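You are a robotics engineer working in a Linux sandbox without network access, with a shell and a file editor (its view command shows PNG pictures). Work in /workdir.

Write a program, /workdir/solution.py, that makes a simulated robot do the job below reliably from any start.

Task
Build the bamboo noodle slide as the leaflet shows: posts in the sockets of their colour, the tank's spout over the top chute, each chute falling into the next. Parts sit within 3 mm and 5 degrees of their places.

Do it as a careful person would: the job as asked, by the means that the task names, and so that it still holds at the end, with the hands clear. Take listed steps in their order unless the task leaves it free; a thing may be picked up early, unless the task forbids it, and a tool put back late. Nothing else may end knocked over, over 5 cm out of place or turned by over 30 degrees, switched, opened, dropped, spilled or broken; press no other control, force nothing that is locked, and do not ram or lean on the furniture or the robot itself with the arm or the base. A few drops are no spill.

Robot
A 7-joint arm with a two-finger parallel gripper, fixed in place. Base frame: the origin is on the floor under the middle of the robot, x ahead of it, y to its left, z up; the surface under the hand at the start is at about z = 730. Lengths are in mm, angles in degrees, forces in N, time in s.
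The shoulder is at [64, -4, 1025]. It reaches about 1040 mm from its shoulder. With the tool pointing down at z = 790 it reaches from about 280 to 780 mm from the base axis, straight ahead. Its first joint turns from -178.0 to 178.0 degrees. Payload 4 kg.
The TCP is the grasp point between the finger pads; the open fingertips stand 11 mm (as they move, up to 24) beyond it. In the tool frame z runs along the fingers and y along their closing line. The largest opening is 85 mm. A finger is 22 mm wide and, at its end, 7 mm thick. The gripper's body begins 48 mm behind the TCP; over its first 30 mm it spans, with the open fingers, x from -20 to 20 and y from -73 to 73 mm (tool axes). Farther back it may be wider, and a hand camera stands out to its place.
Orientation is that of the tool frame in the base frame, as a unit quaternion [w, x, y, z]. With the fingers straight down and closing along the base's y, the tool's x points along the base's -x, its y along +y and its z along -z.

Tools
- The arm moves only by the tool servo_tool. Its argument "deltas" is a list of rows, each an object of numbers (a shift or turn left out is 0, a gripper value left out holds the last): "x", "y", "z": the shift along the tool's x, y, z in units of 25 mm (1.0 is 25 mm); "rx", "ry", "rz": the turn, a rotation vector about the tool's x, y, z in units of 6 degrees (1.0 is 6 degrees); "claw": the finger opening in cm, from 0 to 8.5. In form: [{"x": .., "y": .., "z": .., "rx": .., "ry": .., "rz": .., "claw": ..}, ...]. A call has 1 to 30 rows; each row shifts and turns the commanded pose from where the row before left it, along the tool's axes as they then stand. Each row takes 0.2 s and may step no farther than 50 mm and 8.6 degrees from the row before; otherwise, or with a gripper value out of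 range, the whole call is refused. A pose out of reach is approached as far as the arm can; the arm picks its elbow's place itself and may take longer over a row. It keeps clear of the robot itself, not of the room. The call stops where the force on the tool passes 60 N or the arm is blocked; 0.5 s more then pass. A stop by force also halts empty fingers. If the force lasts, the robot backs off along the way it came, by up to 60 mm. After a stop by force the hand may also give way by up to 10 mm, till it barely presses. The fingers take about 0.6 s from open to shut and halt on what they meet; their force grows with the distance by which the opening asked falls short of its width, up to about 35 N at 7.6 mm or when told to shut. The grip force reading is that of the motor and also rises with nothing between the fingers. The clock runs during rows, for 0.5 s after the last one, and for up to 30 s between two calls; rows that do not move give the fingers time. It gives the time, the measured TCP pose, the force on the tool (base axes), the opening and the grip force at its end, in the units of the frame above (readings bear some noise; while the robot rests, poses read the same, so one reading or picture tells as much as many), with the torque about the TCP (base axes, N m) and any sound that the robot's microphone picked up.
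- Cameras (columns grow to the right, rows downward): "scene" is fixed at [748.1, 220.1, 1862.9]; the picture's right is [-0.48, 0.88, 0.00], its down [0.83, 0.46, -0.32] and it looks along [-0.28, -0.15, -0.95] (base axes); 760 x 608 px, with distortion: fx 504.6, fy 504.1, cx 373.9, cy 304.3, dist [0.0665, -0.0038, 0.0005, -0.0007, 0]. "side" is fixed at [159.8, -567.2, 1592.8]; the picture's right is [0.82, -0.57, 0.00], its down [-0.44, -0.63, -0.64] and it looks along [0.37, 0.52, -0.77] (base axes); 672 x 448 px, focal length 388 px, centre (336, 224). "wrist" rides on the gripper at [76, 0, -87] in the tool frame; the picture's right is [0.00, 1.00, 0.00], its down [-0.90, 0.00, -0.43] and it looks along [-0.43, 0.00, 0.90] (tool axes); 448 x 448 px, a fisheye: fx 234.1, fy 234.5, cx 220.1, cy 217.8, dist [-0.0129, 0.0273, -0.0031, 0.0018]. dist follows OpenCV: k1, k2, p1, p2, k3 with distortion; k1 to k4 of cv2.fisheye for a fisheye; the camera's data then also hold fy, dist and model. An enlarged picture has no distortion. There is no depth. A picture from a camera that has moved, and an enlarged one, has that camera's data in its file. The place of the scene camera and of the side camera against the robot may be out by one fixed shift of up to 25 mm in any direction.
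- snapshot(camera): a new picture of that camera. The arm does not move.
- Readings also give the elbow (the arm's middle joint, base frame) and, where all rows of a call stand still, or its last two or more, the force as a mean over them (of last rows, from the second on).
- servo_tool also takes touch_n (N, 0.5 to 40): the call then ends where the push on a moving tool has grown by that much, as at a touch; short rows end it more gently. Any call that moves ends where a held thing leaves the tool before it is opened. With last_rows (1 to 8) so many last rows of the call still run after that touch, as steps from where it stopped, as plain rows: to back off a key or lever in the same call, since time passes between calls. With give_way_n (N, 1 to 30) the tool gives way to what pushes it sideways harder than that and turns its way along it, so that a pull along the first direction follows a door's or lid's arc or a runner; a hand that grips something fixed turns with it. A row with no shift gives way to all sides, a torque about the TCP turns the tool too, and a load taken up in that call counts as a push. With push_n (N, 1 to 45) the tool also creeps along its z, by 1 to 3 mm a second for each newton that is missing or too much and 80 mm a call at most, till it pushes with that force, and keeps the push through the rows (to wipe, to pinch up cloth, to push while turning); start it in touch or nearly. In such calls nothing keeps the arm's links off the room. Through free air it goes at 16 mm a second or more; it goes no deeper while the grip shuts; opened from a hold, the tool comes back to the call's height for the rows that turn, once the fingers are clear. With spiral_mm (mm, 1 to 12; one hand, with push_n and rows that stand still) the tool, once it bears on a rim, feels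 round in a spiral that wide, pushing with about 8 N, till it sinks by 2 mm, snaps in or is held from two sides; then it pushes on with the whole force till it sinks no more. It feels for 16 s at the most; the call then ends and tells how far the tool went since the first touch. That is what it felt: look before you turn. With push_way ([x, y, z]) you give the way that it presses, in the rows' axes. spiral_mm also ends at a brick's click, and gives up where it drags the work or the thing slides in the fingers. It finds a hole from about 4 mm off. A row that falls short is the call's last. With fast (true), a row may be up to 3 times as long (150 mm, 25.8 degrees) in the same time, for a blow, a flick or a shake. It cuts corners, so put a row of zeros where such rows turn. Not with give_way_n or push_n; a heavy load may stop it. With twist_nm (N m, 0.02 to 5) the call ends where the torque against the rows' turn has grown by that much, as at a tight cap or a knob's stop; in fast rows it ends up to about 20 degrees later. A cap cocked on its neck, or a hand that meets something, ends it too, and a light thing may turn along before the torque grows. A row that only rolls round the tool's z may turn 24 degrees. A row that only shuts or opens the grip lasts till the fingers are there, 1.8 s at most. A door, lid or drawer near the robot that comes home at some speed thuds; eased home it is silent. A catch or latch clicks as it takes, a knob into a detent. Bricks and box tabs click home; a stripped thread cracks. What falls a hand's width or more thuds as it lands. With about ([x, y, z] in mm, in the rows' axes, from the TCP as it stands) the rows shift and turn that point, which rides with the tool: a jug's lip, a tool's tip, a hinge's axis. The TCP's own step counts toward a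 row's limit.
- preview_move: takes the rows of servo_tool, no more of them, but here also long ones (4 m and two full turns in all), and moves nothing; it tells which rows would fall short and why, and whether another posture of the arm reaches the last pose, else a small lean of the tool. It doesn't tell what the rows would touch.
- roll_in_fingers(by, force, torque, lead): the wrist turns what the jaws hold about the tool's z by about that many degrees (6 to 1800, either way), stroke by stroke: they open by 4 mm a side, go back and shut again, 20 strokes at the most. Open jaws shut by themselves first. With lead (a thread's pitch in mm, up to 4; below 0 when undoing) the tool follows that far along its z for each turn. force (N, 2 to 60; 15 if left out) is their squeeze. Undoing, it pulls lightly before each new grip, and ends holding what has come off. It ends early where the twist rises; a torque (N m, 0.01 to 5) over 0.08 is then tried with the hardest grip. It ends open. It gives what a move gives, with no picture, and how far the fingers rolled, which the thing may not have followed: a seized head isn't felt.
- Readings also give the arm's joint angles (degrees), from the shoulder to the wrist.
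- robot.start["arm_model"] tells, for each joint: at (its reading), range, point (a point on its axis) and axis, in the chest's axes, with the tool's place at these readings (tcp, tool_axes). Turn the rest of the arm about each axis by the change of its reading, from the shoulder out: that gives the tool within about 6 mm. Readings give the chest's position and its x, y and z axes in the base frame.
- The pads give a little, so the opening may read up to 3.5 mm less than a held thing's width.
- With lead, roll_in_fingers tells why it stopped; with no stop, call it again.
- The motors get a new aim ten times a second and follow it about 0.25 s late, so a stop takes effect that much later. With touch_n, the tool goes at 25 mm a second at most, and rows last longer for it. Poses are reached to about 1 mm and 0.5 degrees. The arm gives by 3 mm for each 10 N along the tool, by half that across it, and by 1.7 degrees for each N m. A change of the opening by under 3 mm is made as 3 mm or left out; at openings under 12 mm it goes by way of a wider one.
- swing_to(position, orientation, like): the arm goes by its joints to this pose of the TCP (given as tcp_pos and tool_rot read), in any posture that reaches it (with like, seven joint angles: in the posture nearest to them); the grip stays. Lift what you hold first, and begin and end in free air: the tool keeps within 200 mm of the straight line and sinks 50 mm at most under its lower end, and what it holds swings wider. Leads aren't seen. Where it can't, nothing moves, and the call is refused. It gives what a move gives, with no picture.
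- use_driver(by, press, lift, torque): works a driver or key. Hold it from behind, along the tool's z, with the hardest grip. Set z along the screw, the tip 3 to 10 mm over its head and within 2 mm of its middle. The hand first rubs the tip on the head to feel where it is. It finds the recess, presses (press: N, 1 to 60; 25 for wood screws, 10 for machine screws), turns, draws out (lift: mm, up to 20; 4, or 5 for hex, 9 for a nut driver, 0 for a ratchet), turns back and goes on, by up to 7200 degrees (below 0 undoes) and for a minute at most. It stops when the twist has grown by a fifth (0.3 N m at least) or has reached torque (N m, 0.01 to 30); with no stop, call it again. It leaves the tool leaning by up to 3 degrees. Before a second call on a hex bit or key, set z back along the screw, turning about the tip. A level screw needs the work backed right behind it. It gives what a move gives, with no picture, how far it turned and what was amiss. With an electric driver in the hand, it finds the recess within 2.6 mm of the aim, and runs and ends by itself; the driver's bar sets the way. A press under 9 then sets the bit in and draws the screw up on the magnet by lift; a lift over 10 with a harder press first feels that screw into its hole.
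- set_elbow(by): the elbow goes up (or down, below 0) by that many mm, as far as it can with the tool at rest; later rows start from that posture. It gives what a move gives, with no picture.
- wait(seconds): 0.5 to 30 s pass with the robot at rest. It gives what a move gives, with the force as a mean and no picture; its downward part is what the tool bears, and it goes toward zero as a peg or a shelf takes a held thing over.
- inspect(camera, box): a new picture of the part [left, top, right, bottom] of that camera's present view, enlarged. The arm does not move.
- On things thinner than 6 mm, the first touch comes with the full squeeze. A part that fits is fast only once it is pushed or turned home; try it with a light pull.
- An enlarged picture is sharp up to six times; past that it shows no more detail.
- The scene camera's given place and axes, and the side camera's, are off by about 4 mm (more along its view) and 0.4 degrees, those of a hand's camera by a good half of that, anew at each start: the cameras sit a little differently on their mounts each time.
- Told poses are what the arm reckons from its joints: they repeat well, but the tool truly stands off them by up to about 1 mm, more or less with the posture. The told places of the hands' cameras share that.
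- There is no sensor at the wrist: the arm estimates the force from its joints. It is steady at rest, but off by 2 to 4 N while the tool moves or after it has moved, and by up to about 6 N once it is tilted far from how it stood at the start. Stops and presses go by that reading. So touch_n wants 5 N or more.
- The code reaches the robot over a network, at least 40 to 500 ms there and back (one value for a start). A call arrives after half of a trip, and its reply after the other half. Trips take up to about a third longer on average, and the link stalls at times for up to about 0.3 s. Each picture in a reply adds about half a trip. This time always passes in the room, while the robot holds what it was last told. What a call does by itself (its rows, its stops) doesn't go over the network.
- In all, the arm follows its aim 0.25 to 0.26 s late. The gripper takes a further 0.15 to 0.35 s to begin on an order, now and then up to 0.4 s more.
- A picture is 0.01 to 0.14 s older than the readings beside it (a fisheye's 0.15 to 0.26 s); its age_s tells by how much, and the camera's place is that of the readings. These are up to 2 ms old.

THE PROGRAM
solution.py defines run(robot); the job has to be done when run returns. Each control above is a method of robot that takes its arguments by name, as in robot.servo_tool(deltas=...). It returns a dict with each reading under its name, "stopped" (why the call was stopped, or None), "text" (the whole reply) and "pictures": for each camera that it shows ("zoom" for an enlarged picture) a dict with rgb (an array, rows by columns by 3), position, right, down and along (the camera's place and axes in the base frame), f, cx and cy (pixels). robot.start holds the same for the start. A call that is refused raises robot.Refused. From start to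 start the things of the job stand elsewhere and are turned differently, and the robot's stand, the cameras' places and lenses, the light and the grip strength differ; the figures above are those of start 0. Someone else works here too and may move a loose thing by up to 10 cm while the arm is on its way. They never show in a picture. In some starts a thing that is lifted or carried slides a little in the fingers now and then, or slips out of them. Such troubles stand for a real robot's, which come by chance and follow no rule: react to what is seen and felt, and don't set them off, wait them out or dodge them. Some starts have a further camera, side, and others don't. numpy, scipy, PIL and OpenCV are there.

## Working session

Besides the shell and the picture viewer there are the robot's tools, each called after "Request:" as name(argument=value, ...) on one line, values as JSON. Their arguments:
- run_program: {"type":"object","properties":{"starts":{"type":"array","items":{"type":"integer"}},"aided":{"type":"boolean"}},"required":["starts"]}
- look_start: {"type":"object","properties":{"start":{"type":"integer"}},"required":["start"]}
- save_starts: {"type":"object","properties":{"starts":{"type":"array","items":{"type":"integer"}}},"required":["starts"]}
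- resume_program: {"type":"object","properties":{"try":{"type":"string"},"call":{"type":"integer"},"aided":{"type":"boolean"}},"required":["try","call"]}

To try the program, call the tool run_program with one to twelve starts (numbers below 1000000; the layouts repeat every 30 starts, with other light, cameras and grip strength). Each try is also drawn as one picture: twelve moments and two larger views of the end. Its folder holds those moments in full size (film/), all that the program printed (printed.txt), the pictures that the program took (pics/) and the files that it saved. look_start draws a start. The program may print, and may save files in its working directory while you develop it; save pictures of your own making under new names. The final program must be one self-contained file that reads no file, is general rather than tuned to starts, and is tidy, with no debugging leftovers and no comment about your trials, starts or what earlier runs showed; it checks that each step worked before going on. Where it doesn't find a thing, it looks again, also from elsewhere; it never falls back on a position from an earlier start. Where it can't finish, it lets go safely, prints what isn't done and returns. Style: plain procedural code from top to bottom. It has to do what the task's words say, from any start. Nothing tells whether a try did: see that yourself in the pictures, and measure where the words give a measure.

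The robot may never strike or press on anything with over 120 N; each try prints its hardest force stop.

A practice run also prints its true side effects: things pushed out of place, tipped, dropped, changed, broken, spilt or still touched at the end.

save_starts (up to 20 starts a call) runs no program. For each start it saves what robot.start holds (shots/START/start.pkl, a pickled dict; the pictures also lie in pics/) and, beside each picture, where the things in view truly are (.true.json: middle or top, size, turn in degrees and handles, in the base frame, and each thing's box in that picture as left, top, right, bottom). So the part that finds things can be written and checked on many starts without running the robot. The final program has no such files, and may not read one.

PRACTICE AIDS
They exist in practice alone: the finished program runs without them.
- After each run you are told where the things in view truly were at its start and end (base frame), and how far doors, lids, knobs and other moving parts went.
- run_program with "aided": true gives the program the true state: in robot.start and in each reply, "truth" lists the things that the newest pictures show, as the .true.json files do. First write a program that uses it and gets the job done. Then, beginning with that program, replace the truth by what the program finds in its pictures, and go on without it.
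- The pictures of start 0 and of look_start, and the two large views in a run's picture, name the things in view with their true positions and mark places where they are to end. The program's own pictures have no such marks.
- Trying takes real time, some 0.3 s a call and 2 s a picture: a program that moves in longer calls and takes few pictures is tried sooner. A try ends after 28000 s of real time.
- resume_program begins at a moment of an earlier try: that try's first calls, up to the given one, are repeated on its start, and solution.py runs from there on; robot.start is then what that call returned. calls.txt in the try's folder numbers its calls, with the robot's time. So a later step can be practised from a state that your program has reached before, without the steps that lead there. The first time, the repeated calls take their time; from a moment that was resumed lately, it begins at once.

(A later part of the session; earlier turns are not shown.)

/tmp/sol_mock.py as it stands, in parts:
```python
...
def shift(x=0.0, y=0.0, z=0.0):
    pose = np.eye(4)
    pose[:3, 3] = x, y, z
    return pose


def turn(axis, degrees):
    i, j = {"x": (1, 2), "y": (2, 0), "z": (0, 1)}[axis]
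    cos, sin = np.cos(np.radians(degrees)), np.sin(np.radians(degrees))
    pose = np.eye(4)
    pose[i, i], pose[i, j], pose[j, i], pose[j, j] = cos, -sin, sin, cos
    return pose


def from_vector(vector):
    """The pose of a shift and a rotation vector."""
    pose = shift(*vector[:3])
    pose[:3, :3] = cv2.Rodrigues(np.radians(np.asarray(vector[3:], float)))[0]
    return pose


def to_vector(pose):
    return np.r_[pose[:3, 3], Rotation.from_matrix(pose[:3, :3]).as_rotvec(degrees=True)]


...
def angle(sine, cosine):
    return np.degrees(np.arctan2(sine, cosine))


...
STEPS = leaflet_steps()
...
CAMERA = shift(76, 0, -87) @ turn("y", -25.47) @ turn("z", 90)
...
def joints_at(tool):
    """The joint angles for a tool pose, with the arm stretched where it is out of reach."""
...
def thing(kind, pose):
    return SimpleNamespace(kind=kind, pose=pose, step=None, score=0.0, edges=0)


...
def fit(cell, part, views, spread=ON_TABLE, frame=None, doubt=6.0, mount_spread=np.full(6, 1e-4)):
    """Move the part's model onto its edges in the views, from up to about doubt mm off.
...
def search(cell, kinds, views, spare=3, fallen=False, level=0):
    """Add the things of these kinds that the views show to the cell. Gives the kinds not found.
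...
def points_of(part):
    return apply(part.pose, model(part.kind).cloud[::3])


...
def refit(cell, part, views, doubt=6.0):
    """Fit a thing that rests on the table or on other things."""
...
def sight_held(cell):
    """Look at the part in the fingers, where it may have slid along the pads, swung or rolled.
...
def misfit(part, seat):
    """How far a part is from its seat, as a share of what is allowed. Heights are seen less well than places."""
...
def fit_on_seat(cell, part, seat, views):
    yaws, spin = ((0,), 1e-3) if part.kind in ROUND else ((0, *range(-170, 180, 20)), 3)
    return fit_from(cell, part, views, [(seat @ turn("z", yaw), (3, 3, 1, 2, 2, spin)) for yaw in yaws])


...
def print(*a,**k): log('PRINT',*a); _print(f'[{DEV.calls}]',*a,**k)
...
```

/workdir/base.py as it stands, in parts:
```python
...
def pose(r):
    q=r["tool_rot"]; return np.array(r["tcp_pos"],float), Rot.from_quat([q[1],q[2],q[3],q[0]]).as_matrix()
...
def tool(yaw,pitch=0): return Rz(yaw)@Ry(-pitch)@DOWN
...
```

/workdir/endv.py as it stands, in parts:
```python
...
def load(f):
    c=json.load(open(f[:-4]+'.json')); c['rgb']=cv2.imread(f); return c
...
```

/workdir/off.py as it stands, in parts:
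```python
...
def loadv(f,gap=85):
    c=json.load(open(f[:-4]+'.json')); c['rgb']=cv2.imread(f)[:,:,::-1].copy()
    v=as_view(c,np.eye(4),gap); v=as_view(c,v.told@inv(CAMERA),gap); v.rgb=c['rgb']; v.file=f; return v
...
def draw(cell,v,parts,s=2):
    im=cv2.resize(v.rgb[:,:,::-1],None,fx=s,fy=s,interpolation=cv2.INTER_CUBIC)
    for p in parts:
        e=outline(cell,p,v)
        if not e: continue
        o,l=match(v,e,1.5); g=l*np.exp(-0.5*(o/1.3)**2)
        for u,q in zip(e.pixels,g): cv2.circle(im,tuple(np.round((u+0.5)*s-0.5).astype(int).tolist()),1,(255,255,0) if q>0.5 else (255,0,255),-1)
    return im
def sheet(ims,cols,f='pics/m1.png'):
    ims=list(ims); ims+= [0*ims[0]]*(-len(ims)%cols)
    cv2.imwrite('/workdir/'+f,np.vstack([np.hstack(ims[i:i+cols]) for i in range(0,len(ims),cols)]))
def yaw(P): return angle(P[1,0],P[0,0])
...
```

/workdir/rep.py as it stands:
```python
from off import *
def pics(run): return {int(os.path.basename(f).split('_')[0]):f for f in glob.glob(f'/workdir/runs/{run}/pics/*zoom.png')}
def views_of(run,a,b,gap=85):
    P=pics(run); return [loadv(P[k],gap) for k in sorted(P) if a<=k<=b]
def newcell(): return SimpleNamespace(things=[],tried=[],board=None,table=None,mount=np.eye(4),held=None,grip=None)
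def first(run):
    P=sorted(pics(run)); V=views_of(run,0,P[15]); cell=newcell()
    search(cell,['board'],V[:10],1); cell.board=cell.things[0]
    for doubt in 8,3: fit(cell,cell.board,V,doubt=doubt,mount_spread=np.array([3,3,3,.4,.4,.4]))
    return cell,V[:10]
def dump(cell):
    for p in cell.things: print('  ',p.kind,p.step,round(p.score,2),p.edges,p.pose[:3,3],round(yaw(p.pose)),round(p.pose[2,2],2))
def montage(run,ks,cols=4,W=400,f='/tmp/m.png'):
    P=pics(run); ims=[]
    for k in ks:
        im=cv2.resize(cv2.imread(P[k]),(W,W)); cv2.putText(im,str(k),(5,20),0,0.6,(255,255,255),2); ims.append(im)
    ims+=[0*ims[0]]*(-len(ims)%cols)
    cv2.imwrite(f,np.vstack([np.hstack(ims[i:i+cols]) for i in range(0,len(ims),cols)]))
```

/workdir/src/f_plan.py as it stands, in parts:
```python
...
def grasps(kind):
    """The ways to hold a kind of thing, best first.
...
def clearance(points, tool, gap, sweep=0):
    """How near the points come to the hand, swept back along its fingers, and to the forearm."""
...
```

View /tmp/a.png

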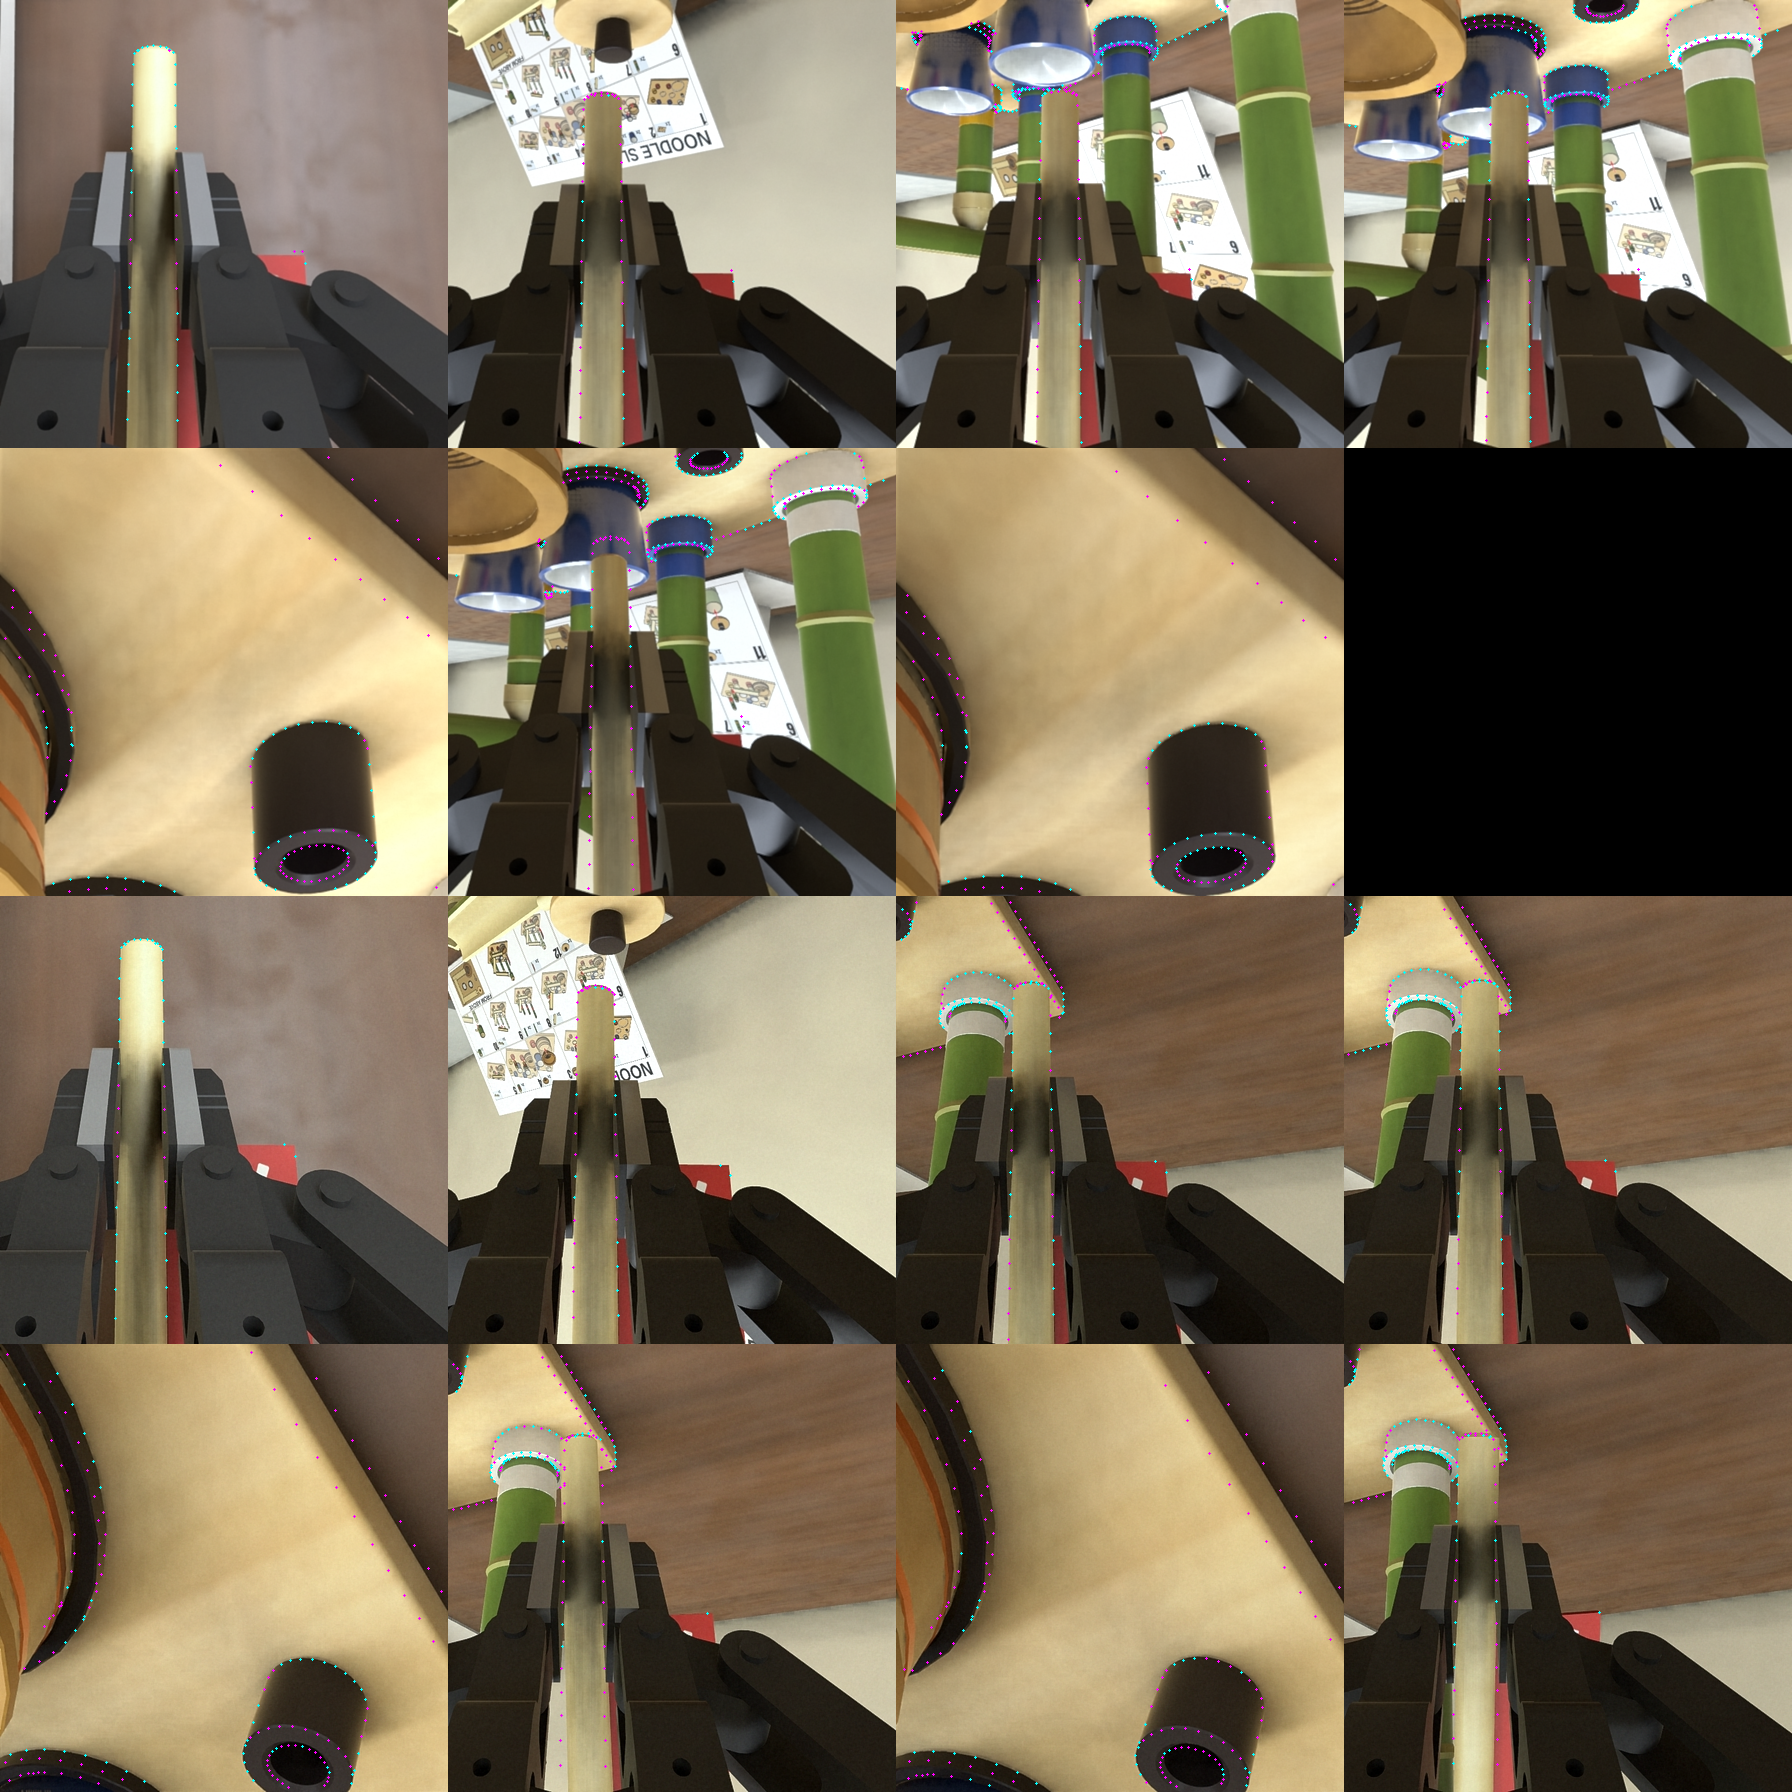

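```bash
cd /workdir; cat > t_m3.py <<'E'
from rep import *
run='029_start492'
P=sorted(pics(run)); V=views_of(run,0,P[16]); cell=newcell()
cell.board=thing('board',shift(511.5,89,730)@turn('z',-89.3)); cell.things=[cell.board]
for doubt in 8,3: fit(cell,cell.board,V,doubt=doubt,mount_spread=np.array([3,3,3,.4,.4,.4]))
for n,s in enumerate(STEPS[:-1]):
    t=thing(s.kind,cell.board.pose@s.pose); t.step=n; cell.things.append(t)
tank,lid=cell.things[-2:]; seat=tank.pose; PP=pics(run)
def scan(ks,gap):
    Vs=[loadv(PP[k],gap) for k in ks]; out=[]
    for y in -10,-5,0,5,10,15:
        tank.pose=seat@turn('z',y); fit(cell,tank,Vs,np.array([1.5,1.5,.5,.5,.5,3]),tank.pose,3); out.append((round(yaw(inv(seat)@tank.pose),1),round(float(tank.score),2),tank.edges))
    print(ks[0],[(float(a),b,c) for a,b,c in out])
cell.things.remove(lid)
for k,g in (645,67),(669,18),(674,18): scan([k],g)
cell.things.append(lid)
for k,g in (683,30),(705,12),(724,25),(744,25): scan([k],g)
ks=[k for k in P if k>=764]; scan(ks,85)
Vs=[loadv(PP[k]) for k in ks]; fit_on_seat(cell,tank,seat,Vs); print('final',tank.score,tank.edges,misfit(tank,seat),to_vector(inv(seat)@tank.pose)); tank.pose=seat
for k in 719,724,727,739,744,747,758:
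    T=loadv(PP[k]).told@inv(CAMERA); pts=np.vstack([points_of(tank),points_of(lid)])
    print(k,'tilt',round(angle(norm(T[:2,2]),-T[2,2])),joints_at(T).round(),T[:3,3],[round(float(clearance(pts,T@shift(z=h),25)),1) for h in (0,30,60)])
montage(run,[645,674,683,724,744,774,777,786],4,448)
E
cat > t_m4.py <<'E'
from rep import *
import off
for run,board,pitch,ks in ('029_start585',(514.3,-13.08,-85.12),40,[745,750,760]),('029_start647',(524.92,-17.21,-90.9),45,[706,711,720]):
  for mount in [-1.22,-0.44,-1.99,0.1,-0.2,-0.14] if pitch==40 else [0.29,-1.33,-2.79,0.08,-0.08,-0.02],:
    cell=newcell(); cell.board=thing('board',shift(board[0],board[1],730)@turn('z',board[2])); cell.things=[cell.board]; cell.mount=from_vector(np.array(mount))
    for n,s in enumerate(STEPS[:-1]):
        t=thing(s.kind,cell.board.pose@s.pose); t.step=n; cell.things.append(t)
    PP=pics(run); T=loadv(PP[ks[0]]).told@inv(CAMERA)
    g=min([g for g in grasps('flag') if not g.rough],key=lambda g:abs((T@inv(g.pose))[2,3]-771.6)+100*abs((T@inv(g.pose))[2,2])+(0 if (inv(g.pose)[:3,0])[1]>0 else 100))
    flag=thing('flag',np.eye(4)); cell.things.append(flag); cell.held=flag; cell.grasp=g; cell.grip=inv(g.pose)
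    for k in ks:
        v=loadv(PP[k],11.8); cell.tool=v.told@inv(CAMERA); flag.pose=cell.tool@cell.grip; globals()['look']=off.look=lambda c,p=None:v
        _,sh=sight_held(cell); print(run,k,'slip',round(sh,1),'score',round(flag.score,2),flag.edges,to_vector(g.pose@cell.grip))
E
(python t_m4.py > /tmp/o1 2>&1 &); python t_m3.py; sleep 3; cat /tmp/o1
```

```text
645 [(-9.9, 0.48, 189), (-3.6, 0.49, 185), (-0.8, 0.49, 186), (4.7, 0.49, 188), (10.5, 0.49, 187), (15.2, 0.48, 193)]
669 [(-9.6, 0.52, 160), (-5.1, 0.51, 155), (-0.1, 0.51, 160), (5.9, 0.55, 156), (10.3, 0.57, 161), (10.7, 0.58, 162)]
674 [(-9.8, 0.47, 181), (-5.3, 0.49, 179), (-0.2, 0.5, 181), (4.8, 0.49, 174), (10.9, 0.51, 179), (14.9, 0.51, 177)]
683 [(-8.4, 0.43, 90), (-5.2, 0.44, 87), (0.2, 0.43, 90), (5.2, 0.43, 85), (10.2, 0.45, 85), (14.8, 0.43, 90)]
705 [(-10.8, 0.63, 139), (-3.1, 0.67, 139), (-1.1, 0.66, 141), (5.0, 0.62, 133), (10.2, 0.66, 125), (15.0, 0.66, 128)]
724 [(-10.4, 0.51, 86), (-4.6, 0.52, 85), (0.5, 0.49, 89), (5.7, 0.5, 93), (9.7, 0.58, 94), (14.2, 0.49, 92)]
744 [(-10.1, 0.75, 67), (-5.1, 0.74, 70), (0.1, 0.76, 70), (4.9, 0.73, 65), (10.1, 0.74, 72), (15.0, 0.75, 67)]
764 [(-9.4, 0.58, 147), (-5.0, 0.55, 154), (-1.0, 0.58, 156), (9.5, 0.63, 171), (11.1, 0.66, 164), (11.9, 0.62, 163)]
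final 0.6172639558286834 151 0.4626621923766747 [-0.57  0.2  -0.72  0.89  0.61 -1.78]
719 tilt 60 [63. 60. 84. 54. 78. 33.] [480.14 277.48 823.91] [40.0, 32.5, 17.5]
724 tilt 19 [  39.   33.   76.   20.   76. -104.] [516.41 244.68 985.69] [34.5, 29.0, 18.0]
727 tilt 19 [  39.   33.   76.   20.   76. -104.] [516.43 243.57 984.49] [33.9, 28.7, 17.3]
739 tilt 20 [ 21.  16. 105.  -9.  40.  16.] [503.68 202.71 980.21] [40.0, 33.2, 12.1]
744 tilt 6 [30. 29. 72.  6. 79. 90.] [ 522.01  228.69 1027.11] [33.5, 16.4, 11.0]
747 tilt 6 [30. 31. 77.  6. 73. 89.] [522.93 227.18 982.44] [16.1, 9.5, 7.2]
758 tilt 4 [ 27.  28.  82.   2.  67. 154.] [521.65 219.3  979.99] [40.0, 24.9, 6.8]
029_start585 745 slip 1.0 score 0.62 47 [ 0.24  0.52 -0.92  0.4  -0.19 -0.33]
029_start585 750 slip 0.5 score 0.26 51 [-0.11  0.2  -0.52  0.31  0.03 -0.63]
029_start585 760 slip 0.6 score 0.44 52 [ 0.04  0.52 -1.09  0.54 -0.03 -0.81]
029_start647 706 slip 1.4 score 0.65 46 [-0.09  0.94 -1.26  0.42  0.03 -0.37]
029_start647 711 slip 0.4 score 0.29 48 [-0.04  1.   -0.85  0.41  0.05 -0.39]
029_start647 720 slip 0.4 score 0.48 50 [-0.14  1.28 -0.96  0.65  0.05 -0.66]
```

View /tmp/m.png

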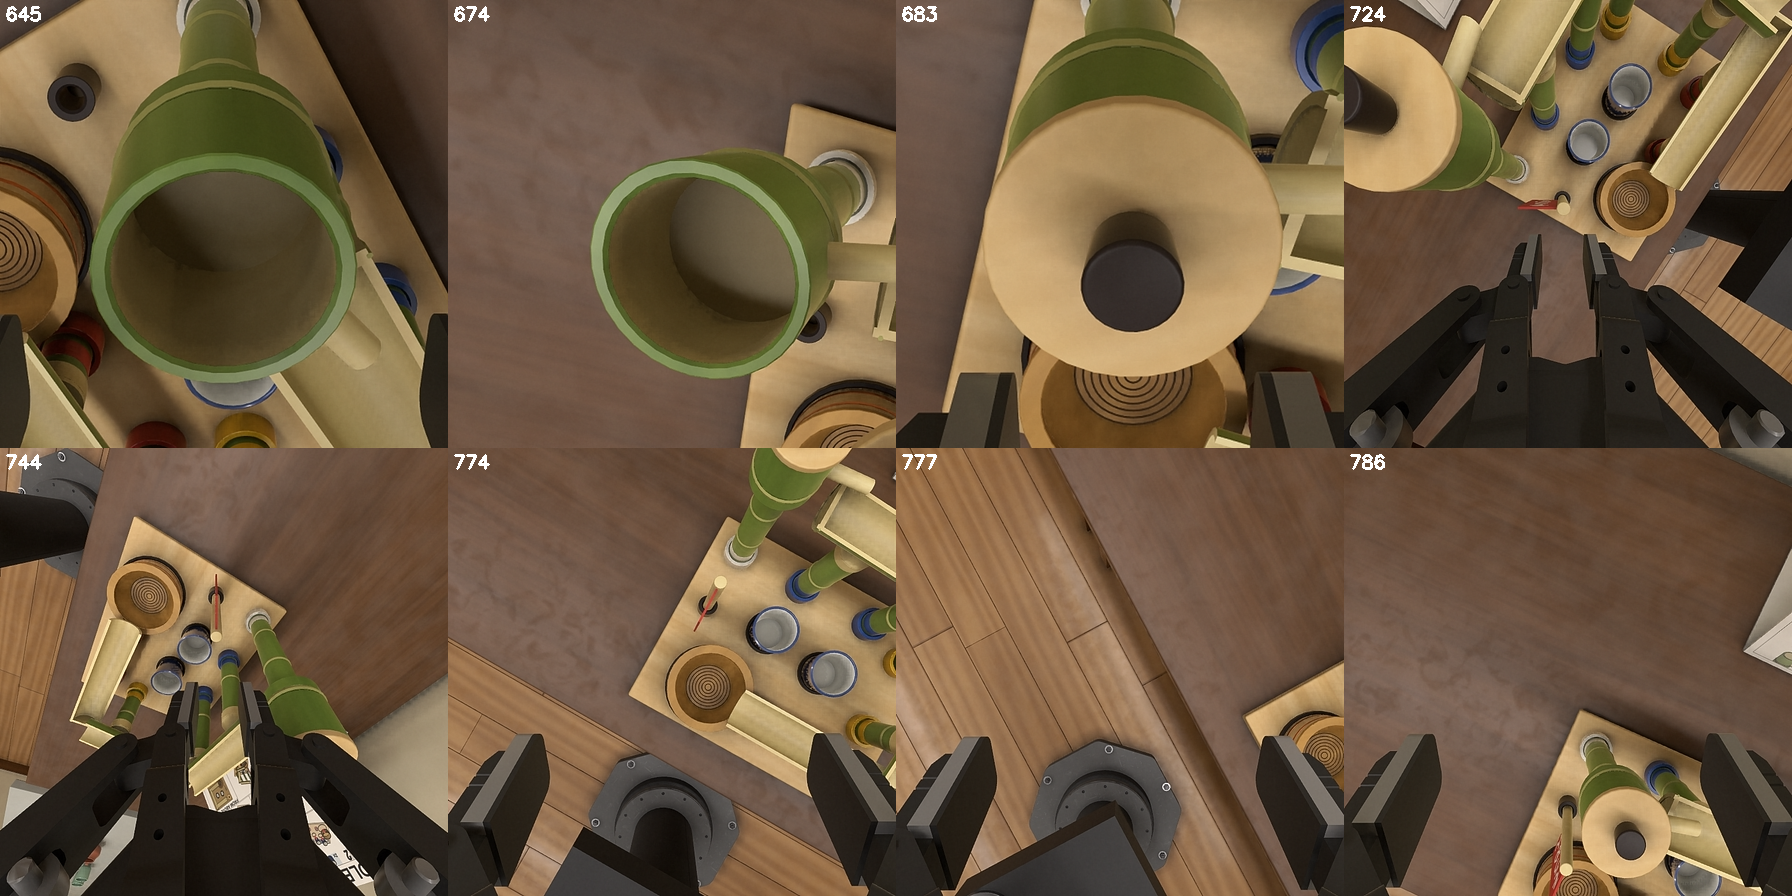

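```bash
cd /workdir; sed -i "s/^    PP=pics(run); T=loadv/    search(cell,['leaflet'],views_of(run,0,sorted(pics(run))[10])); PP=pics(run); T=loadv/" t_m4.py
cat > t_m5.py <<'E'
from rep import *
ims=[]
for run,board,tk,last in ('029_start492',(511.5,89,-89.3),(345,-378,109),645),('029_start647',(524.92,-17.21,-90.9),(381,-435,78),655):
    P=sorted(pics(run)); V=views_of(run,0,P[16]); cell=newcell()
    cell.board=thing('board',shift(board[0],board[1],730)@turn('z',board[2])); cell.things=[cell.board]
    for doubt in 8,3: fit(cell,cell.board,V,doubt=doubt,mount_spread=np.array([3,3,3,.4,.4,.4]))
    true=shift(tk[0],tk[1],730)@turn('z',tk[2])@shift(-17); search(cell,['tank'],V[:11]); tank=cell.things[-1]
    print(run,'survey',to_vector(inv(true)@tank.pose),tank.score)
    PP=pics(run); ks=[k for k in P if k<=last][-8:]; print(ks)
    for k in ks:
        v=loadv(PP[k],67 if k in ks[:2]+ks[-1:] else 54); T=v.told@inv(CAMERA)
        if k==ks[1]:
            t=thing('tank',tank.pose); cell.things[-1]=t; refit(cell,t,[v],doubt=8); print('  close',to_vector(inv(true)@t.pose),t.score,t.edges); ims.append(draw(cell,v,[t],1))
            print('  tool yaw on true tank',yaw(inv(true)@T))
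        else: ims.append(v.rgb[:,:,::-1].copy())
        if k==ks[-1]: print('  tool yaw on seat at release',yaw(inv(cell.board.pose@STEPS[14].pose)@T))
sheet([cv2.resize(i,(400,400)) for i in ims],4,'pics/m1.png')
E
(python t_m4.py > /tmp/o1 2>&1 &); python t_m5.py; sleep 8; cat /tmp/o1
```

```text
029_start492 survey [ 0.5  -0.96 -0.    0.    0.   -0.22] 0.7203177454168608
[613, 616, 623, 628, 631, 634, 636, 645]
  close [-0.16 -0.83 -0.   -0.   -0.   -0.59] 0.6175998010461493 196
  tool yaw on true tank 149.86515761145884
  tool yaw on seat at release 150.44402105699595
029_start647 survey [ 0.73  2.27 -0.    0.    0.    0.65] 0.7178619016332113
[623, 626, 633, 639, 641, 644, 646, 655]
  close [ 0.3   1.81 -0.   -0.   -0.    0.64] 0.6212778898330588 196
  tool yaw on true tank 135.3083570717072
  tool yaw on seat at release 134.56554327154302
029_start585 745 slip 1.0 score 0.62 47 [ 0.24  0.52 -0.93  0.4  -0.19 -0.33]
029_start585 750 slip 11.4 score 0.51 54 [  2.37 -15.3   -6.33 -10.83  -1.61   0.73]
029_start585 760 slip 0.3 score 0.48 54 [  2.03 -15.16  -6.5  -10.89  -1.49   0.96]
029_start647 706 slip 1.4 score 0.65 46 [-0.09  0.94 -1.26  0.42  0.03 -0.37]
029_start647 711 slip 15.2 score 0.52 48 [  1.6  -11.48  -6.32 -14.6   -2.04   0.51]
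029_start647 720 slip 0.2 score 0.35 48 [  1.58 -11.22  -6.35 -14.44  -1.98   0.57]
```

View /workdir/pics/m1.png

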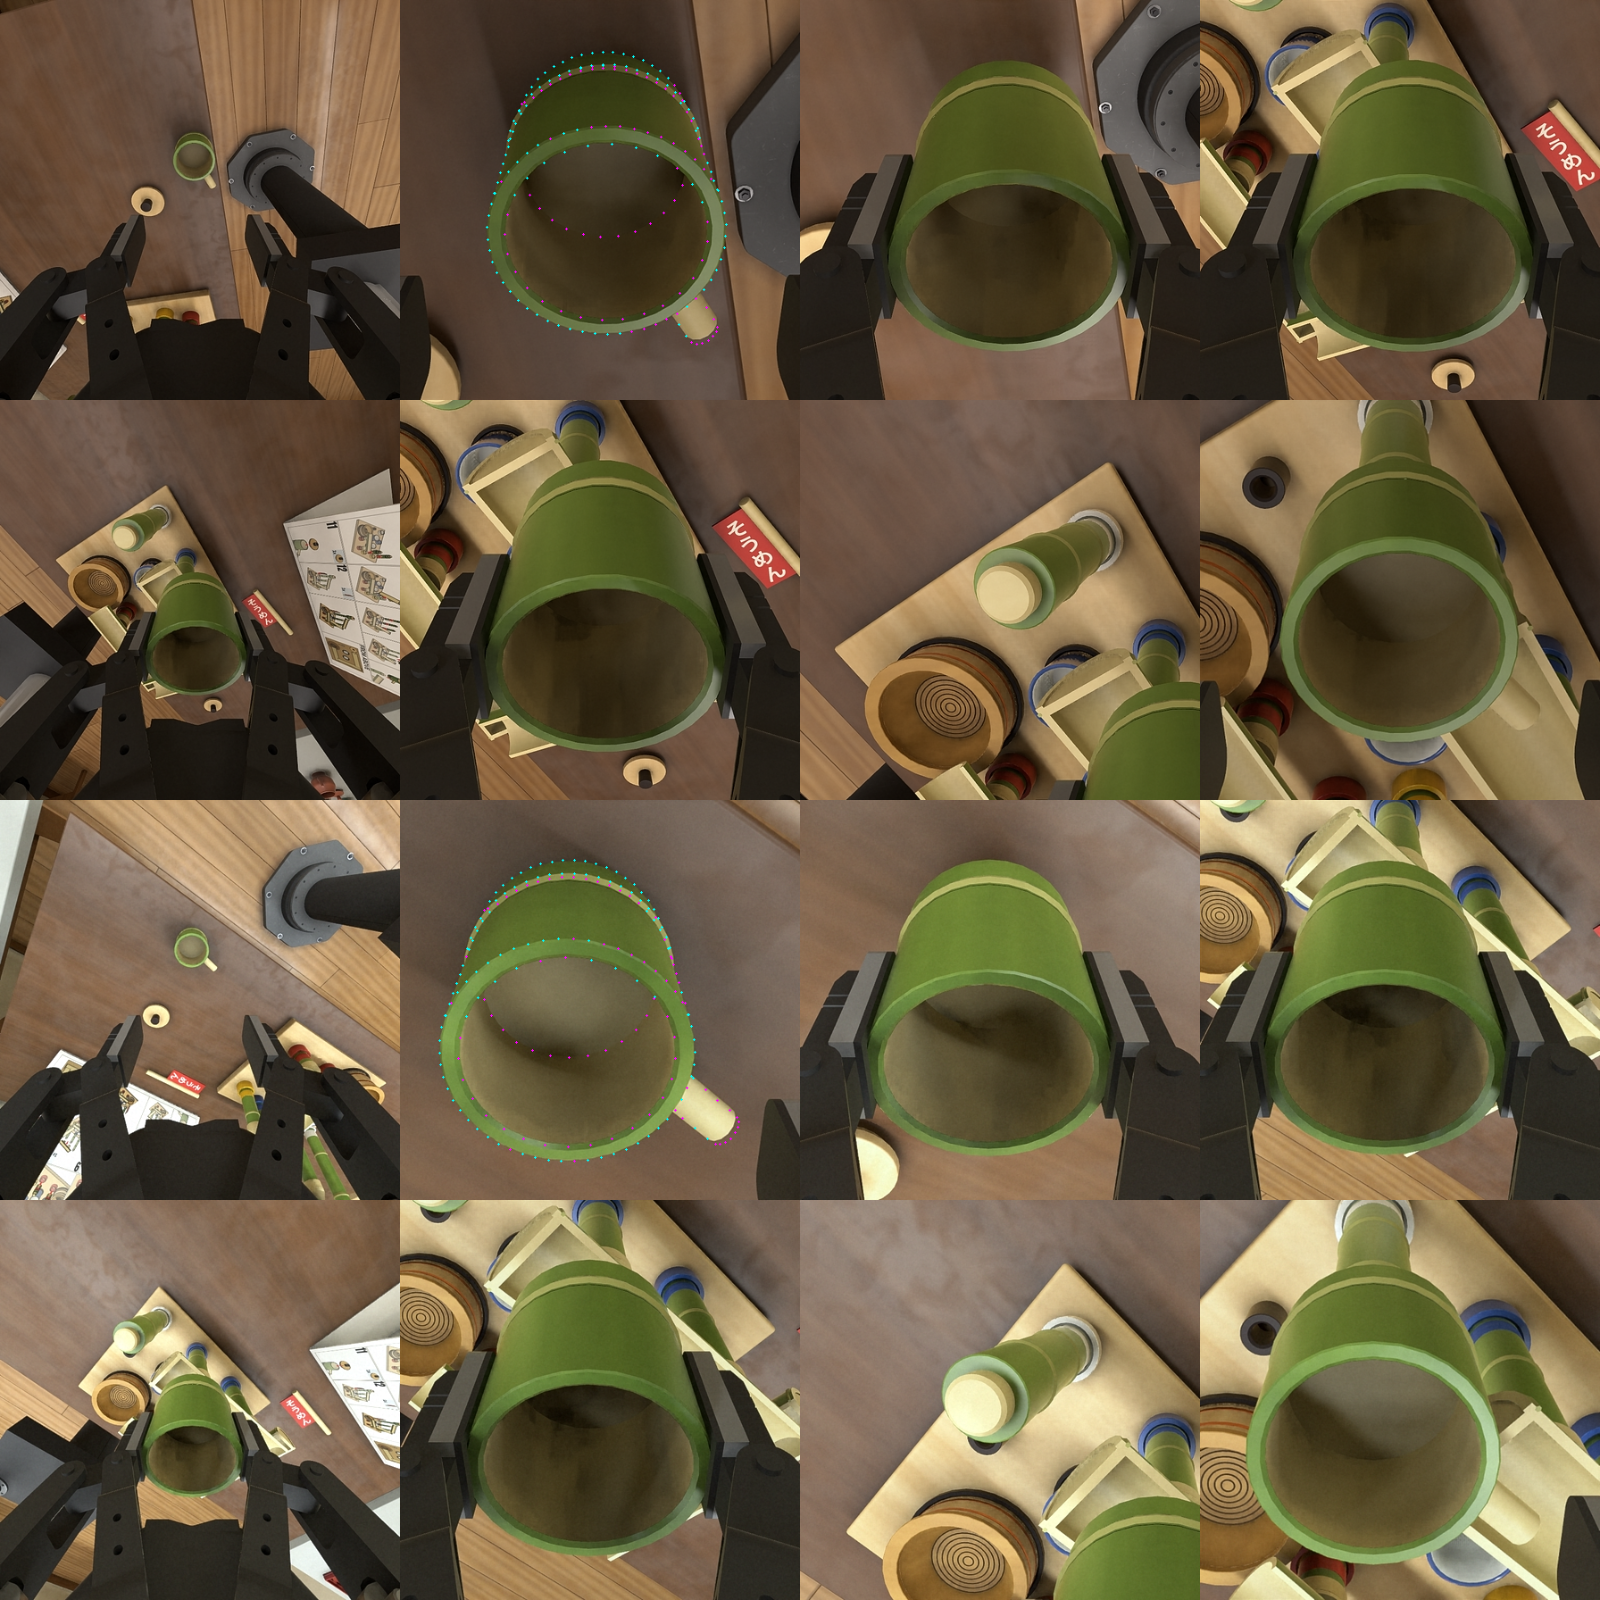

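```bash
cd /workdir; cat > t_m6.py <<'E'
from rep import *
D={'028':{120:(431,52,-92,0),151:(468,180,-90,0),182:(468,130,-90,0),213:(468,180,-90,0),244:(496,94,-92,0),275:(558,106,-89,1),306:(485,-45,-86,0),337:(525,25,176,1),368:(551,80,-91,0),399:(518,180,-90,0),430:(468,80,-90,0),461:(596,33,88,-1)},
'029':{492:(512,89,-89,10),523:(468,30,-90,1),554:(468,130,-90,0),585:(515,-13,-85,99),616:(523,94,-88,0),647:(526,-17,-91,-10),678:(482,178,-92,0),709:(548,99,-94,1)}}
for r in D:
  for s,b in D[r].items():
    run=f'{r}_start{s}'; PP=pics(run); seat=shift(b[0],b[1],730)@turn('z',b[2])@STEPS[14].pose; out=[]
    for k in sorted(PP):
        c=json.load(open(PP[k][:-4]+'.json')); E=shift(*c['position']); E[:3,:3]=np.c_[c['right'],c['down'],c['along']]; T=inv(seat)@E@inv(CAMERA)@shift(z=60)
        if norm(T[:3,3]-[0,0,46])<7: out.append((k,round(angle(T[1,1],T[0,1])-90)%360,round(angle(norm(T[:2,2]),-T[2,2]))))
    print(run,'yaw error',b[3],out)
E
python t_m6.py; python - <<'E'
import cv2,glob,numpy as np
a=[cv2.resize(cv2.imread(glob.glob(f'/workdir/runs/{r}/pics/{k}_zoom.png')[0]),(700,700),interpolation=cv2.INTER_CUBIC) for r,k in (('029_start647',655),('029_start647',682))]
cv2.imwrite('/tmp/a.png',np.hstack(a))
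E
```

```text
028_start120 yaw error 0 [(766, 225, 0)]
028_start151 yaw error 0 [(646, 315, 1)]
028_start182 yaw error 0 [(796, 315, 1)]
028_start213 yaw error 0 [(680, 330, 0)]
028_start244 yaw error 0 [(642, 14, 1)]
028_start275 yaw error 1 [(642, 31, 12)]
028_start306 yaw error 0 [(684, 315, 0)]
028_start337 yaw error 1 [(894, 346, 1)]
028_start368 yaw error 0 [(685, 225, 1)]
028_start399 yaw error 0 [(737, 195, 11)]
028_start430 yaw error 0 [(692, 210, 0)]
028_start461 yaw error -1 []
029_start492 yaw error 10 [(645, 330, 1)]
029_start523 yaw error 1 [(744, 180, 1)]
029_start554 yaw error 0 [(650, 315, 1)]
029_start585 yaw error 99 [(694, 345, 1)]
029_start616 yaw error 0 [(640, 315, 1)]
029_start647 yaw error -10 [(655, 315, 1)]
029_start678 yaw error 0 [(692, 345, 0)]
029_start709 yaw error 1 [(640, 196, 11)]
```

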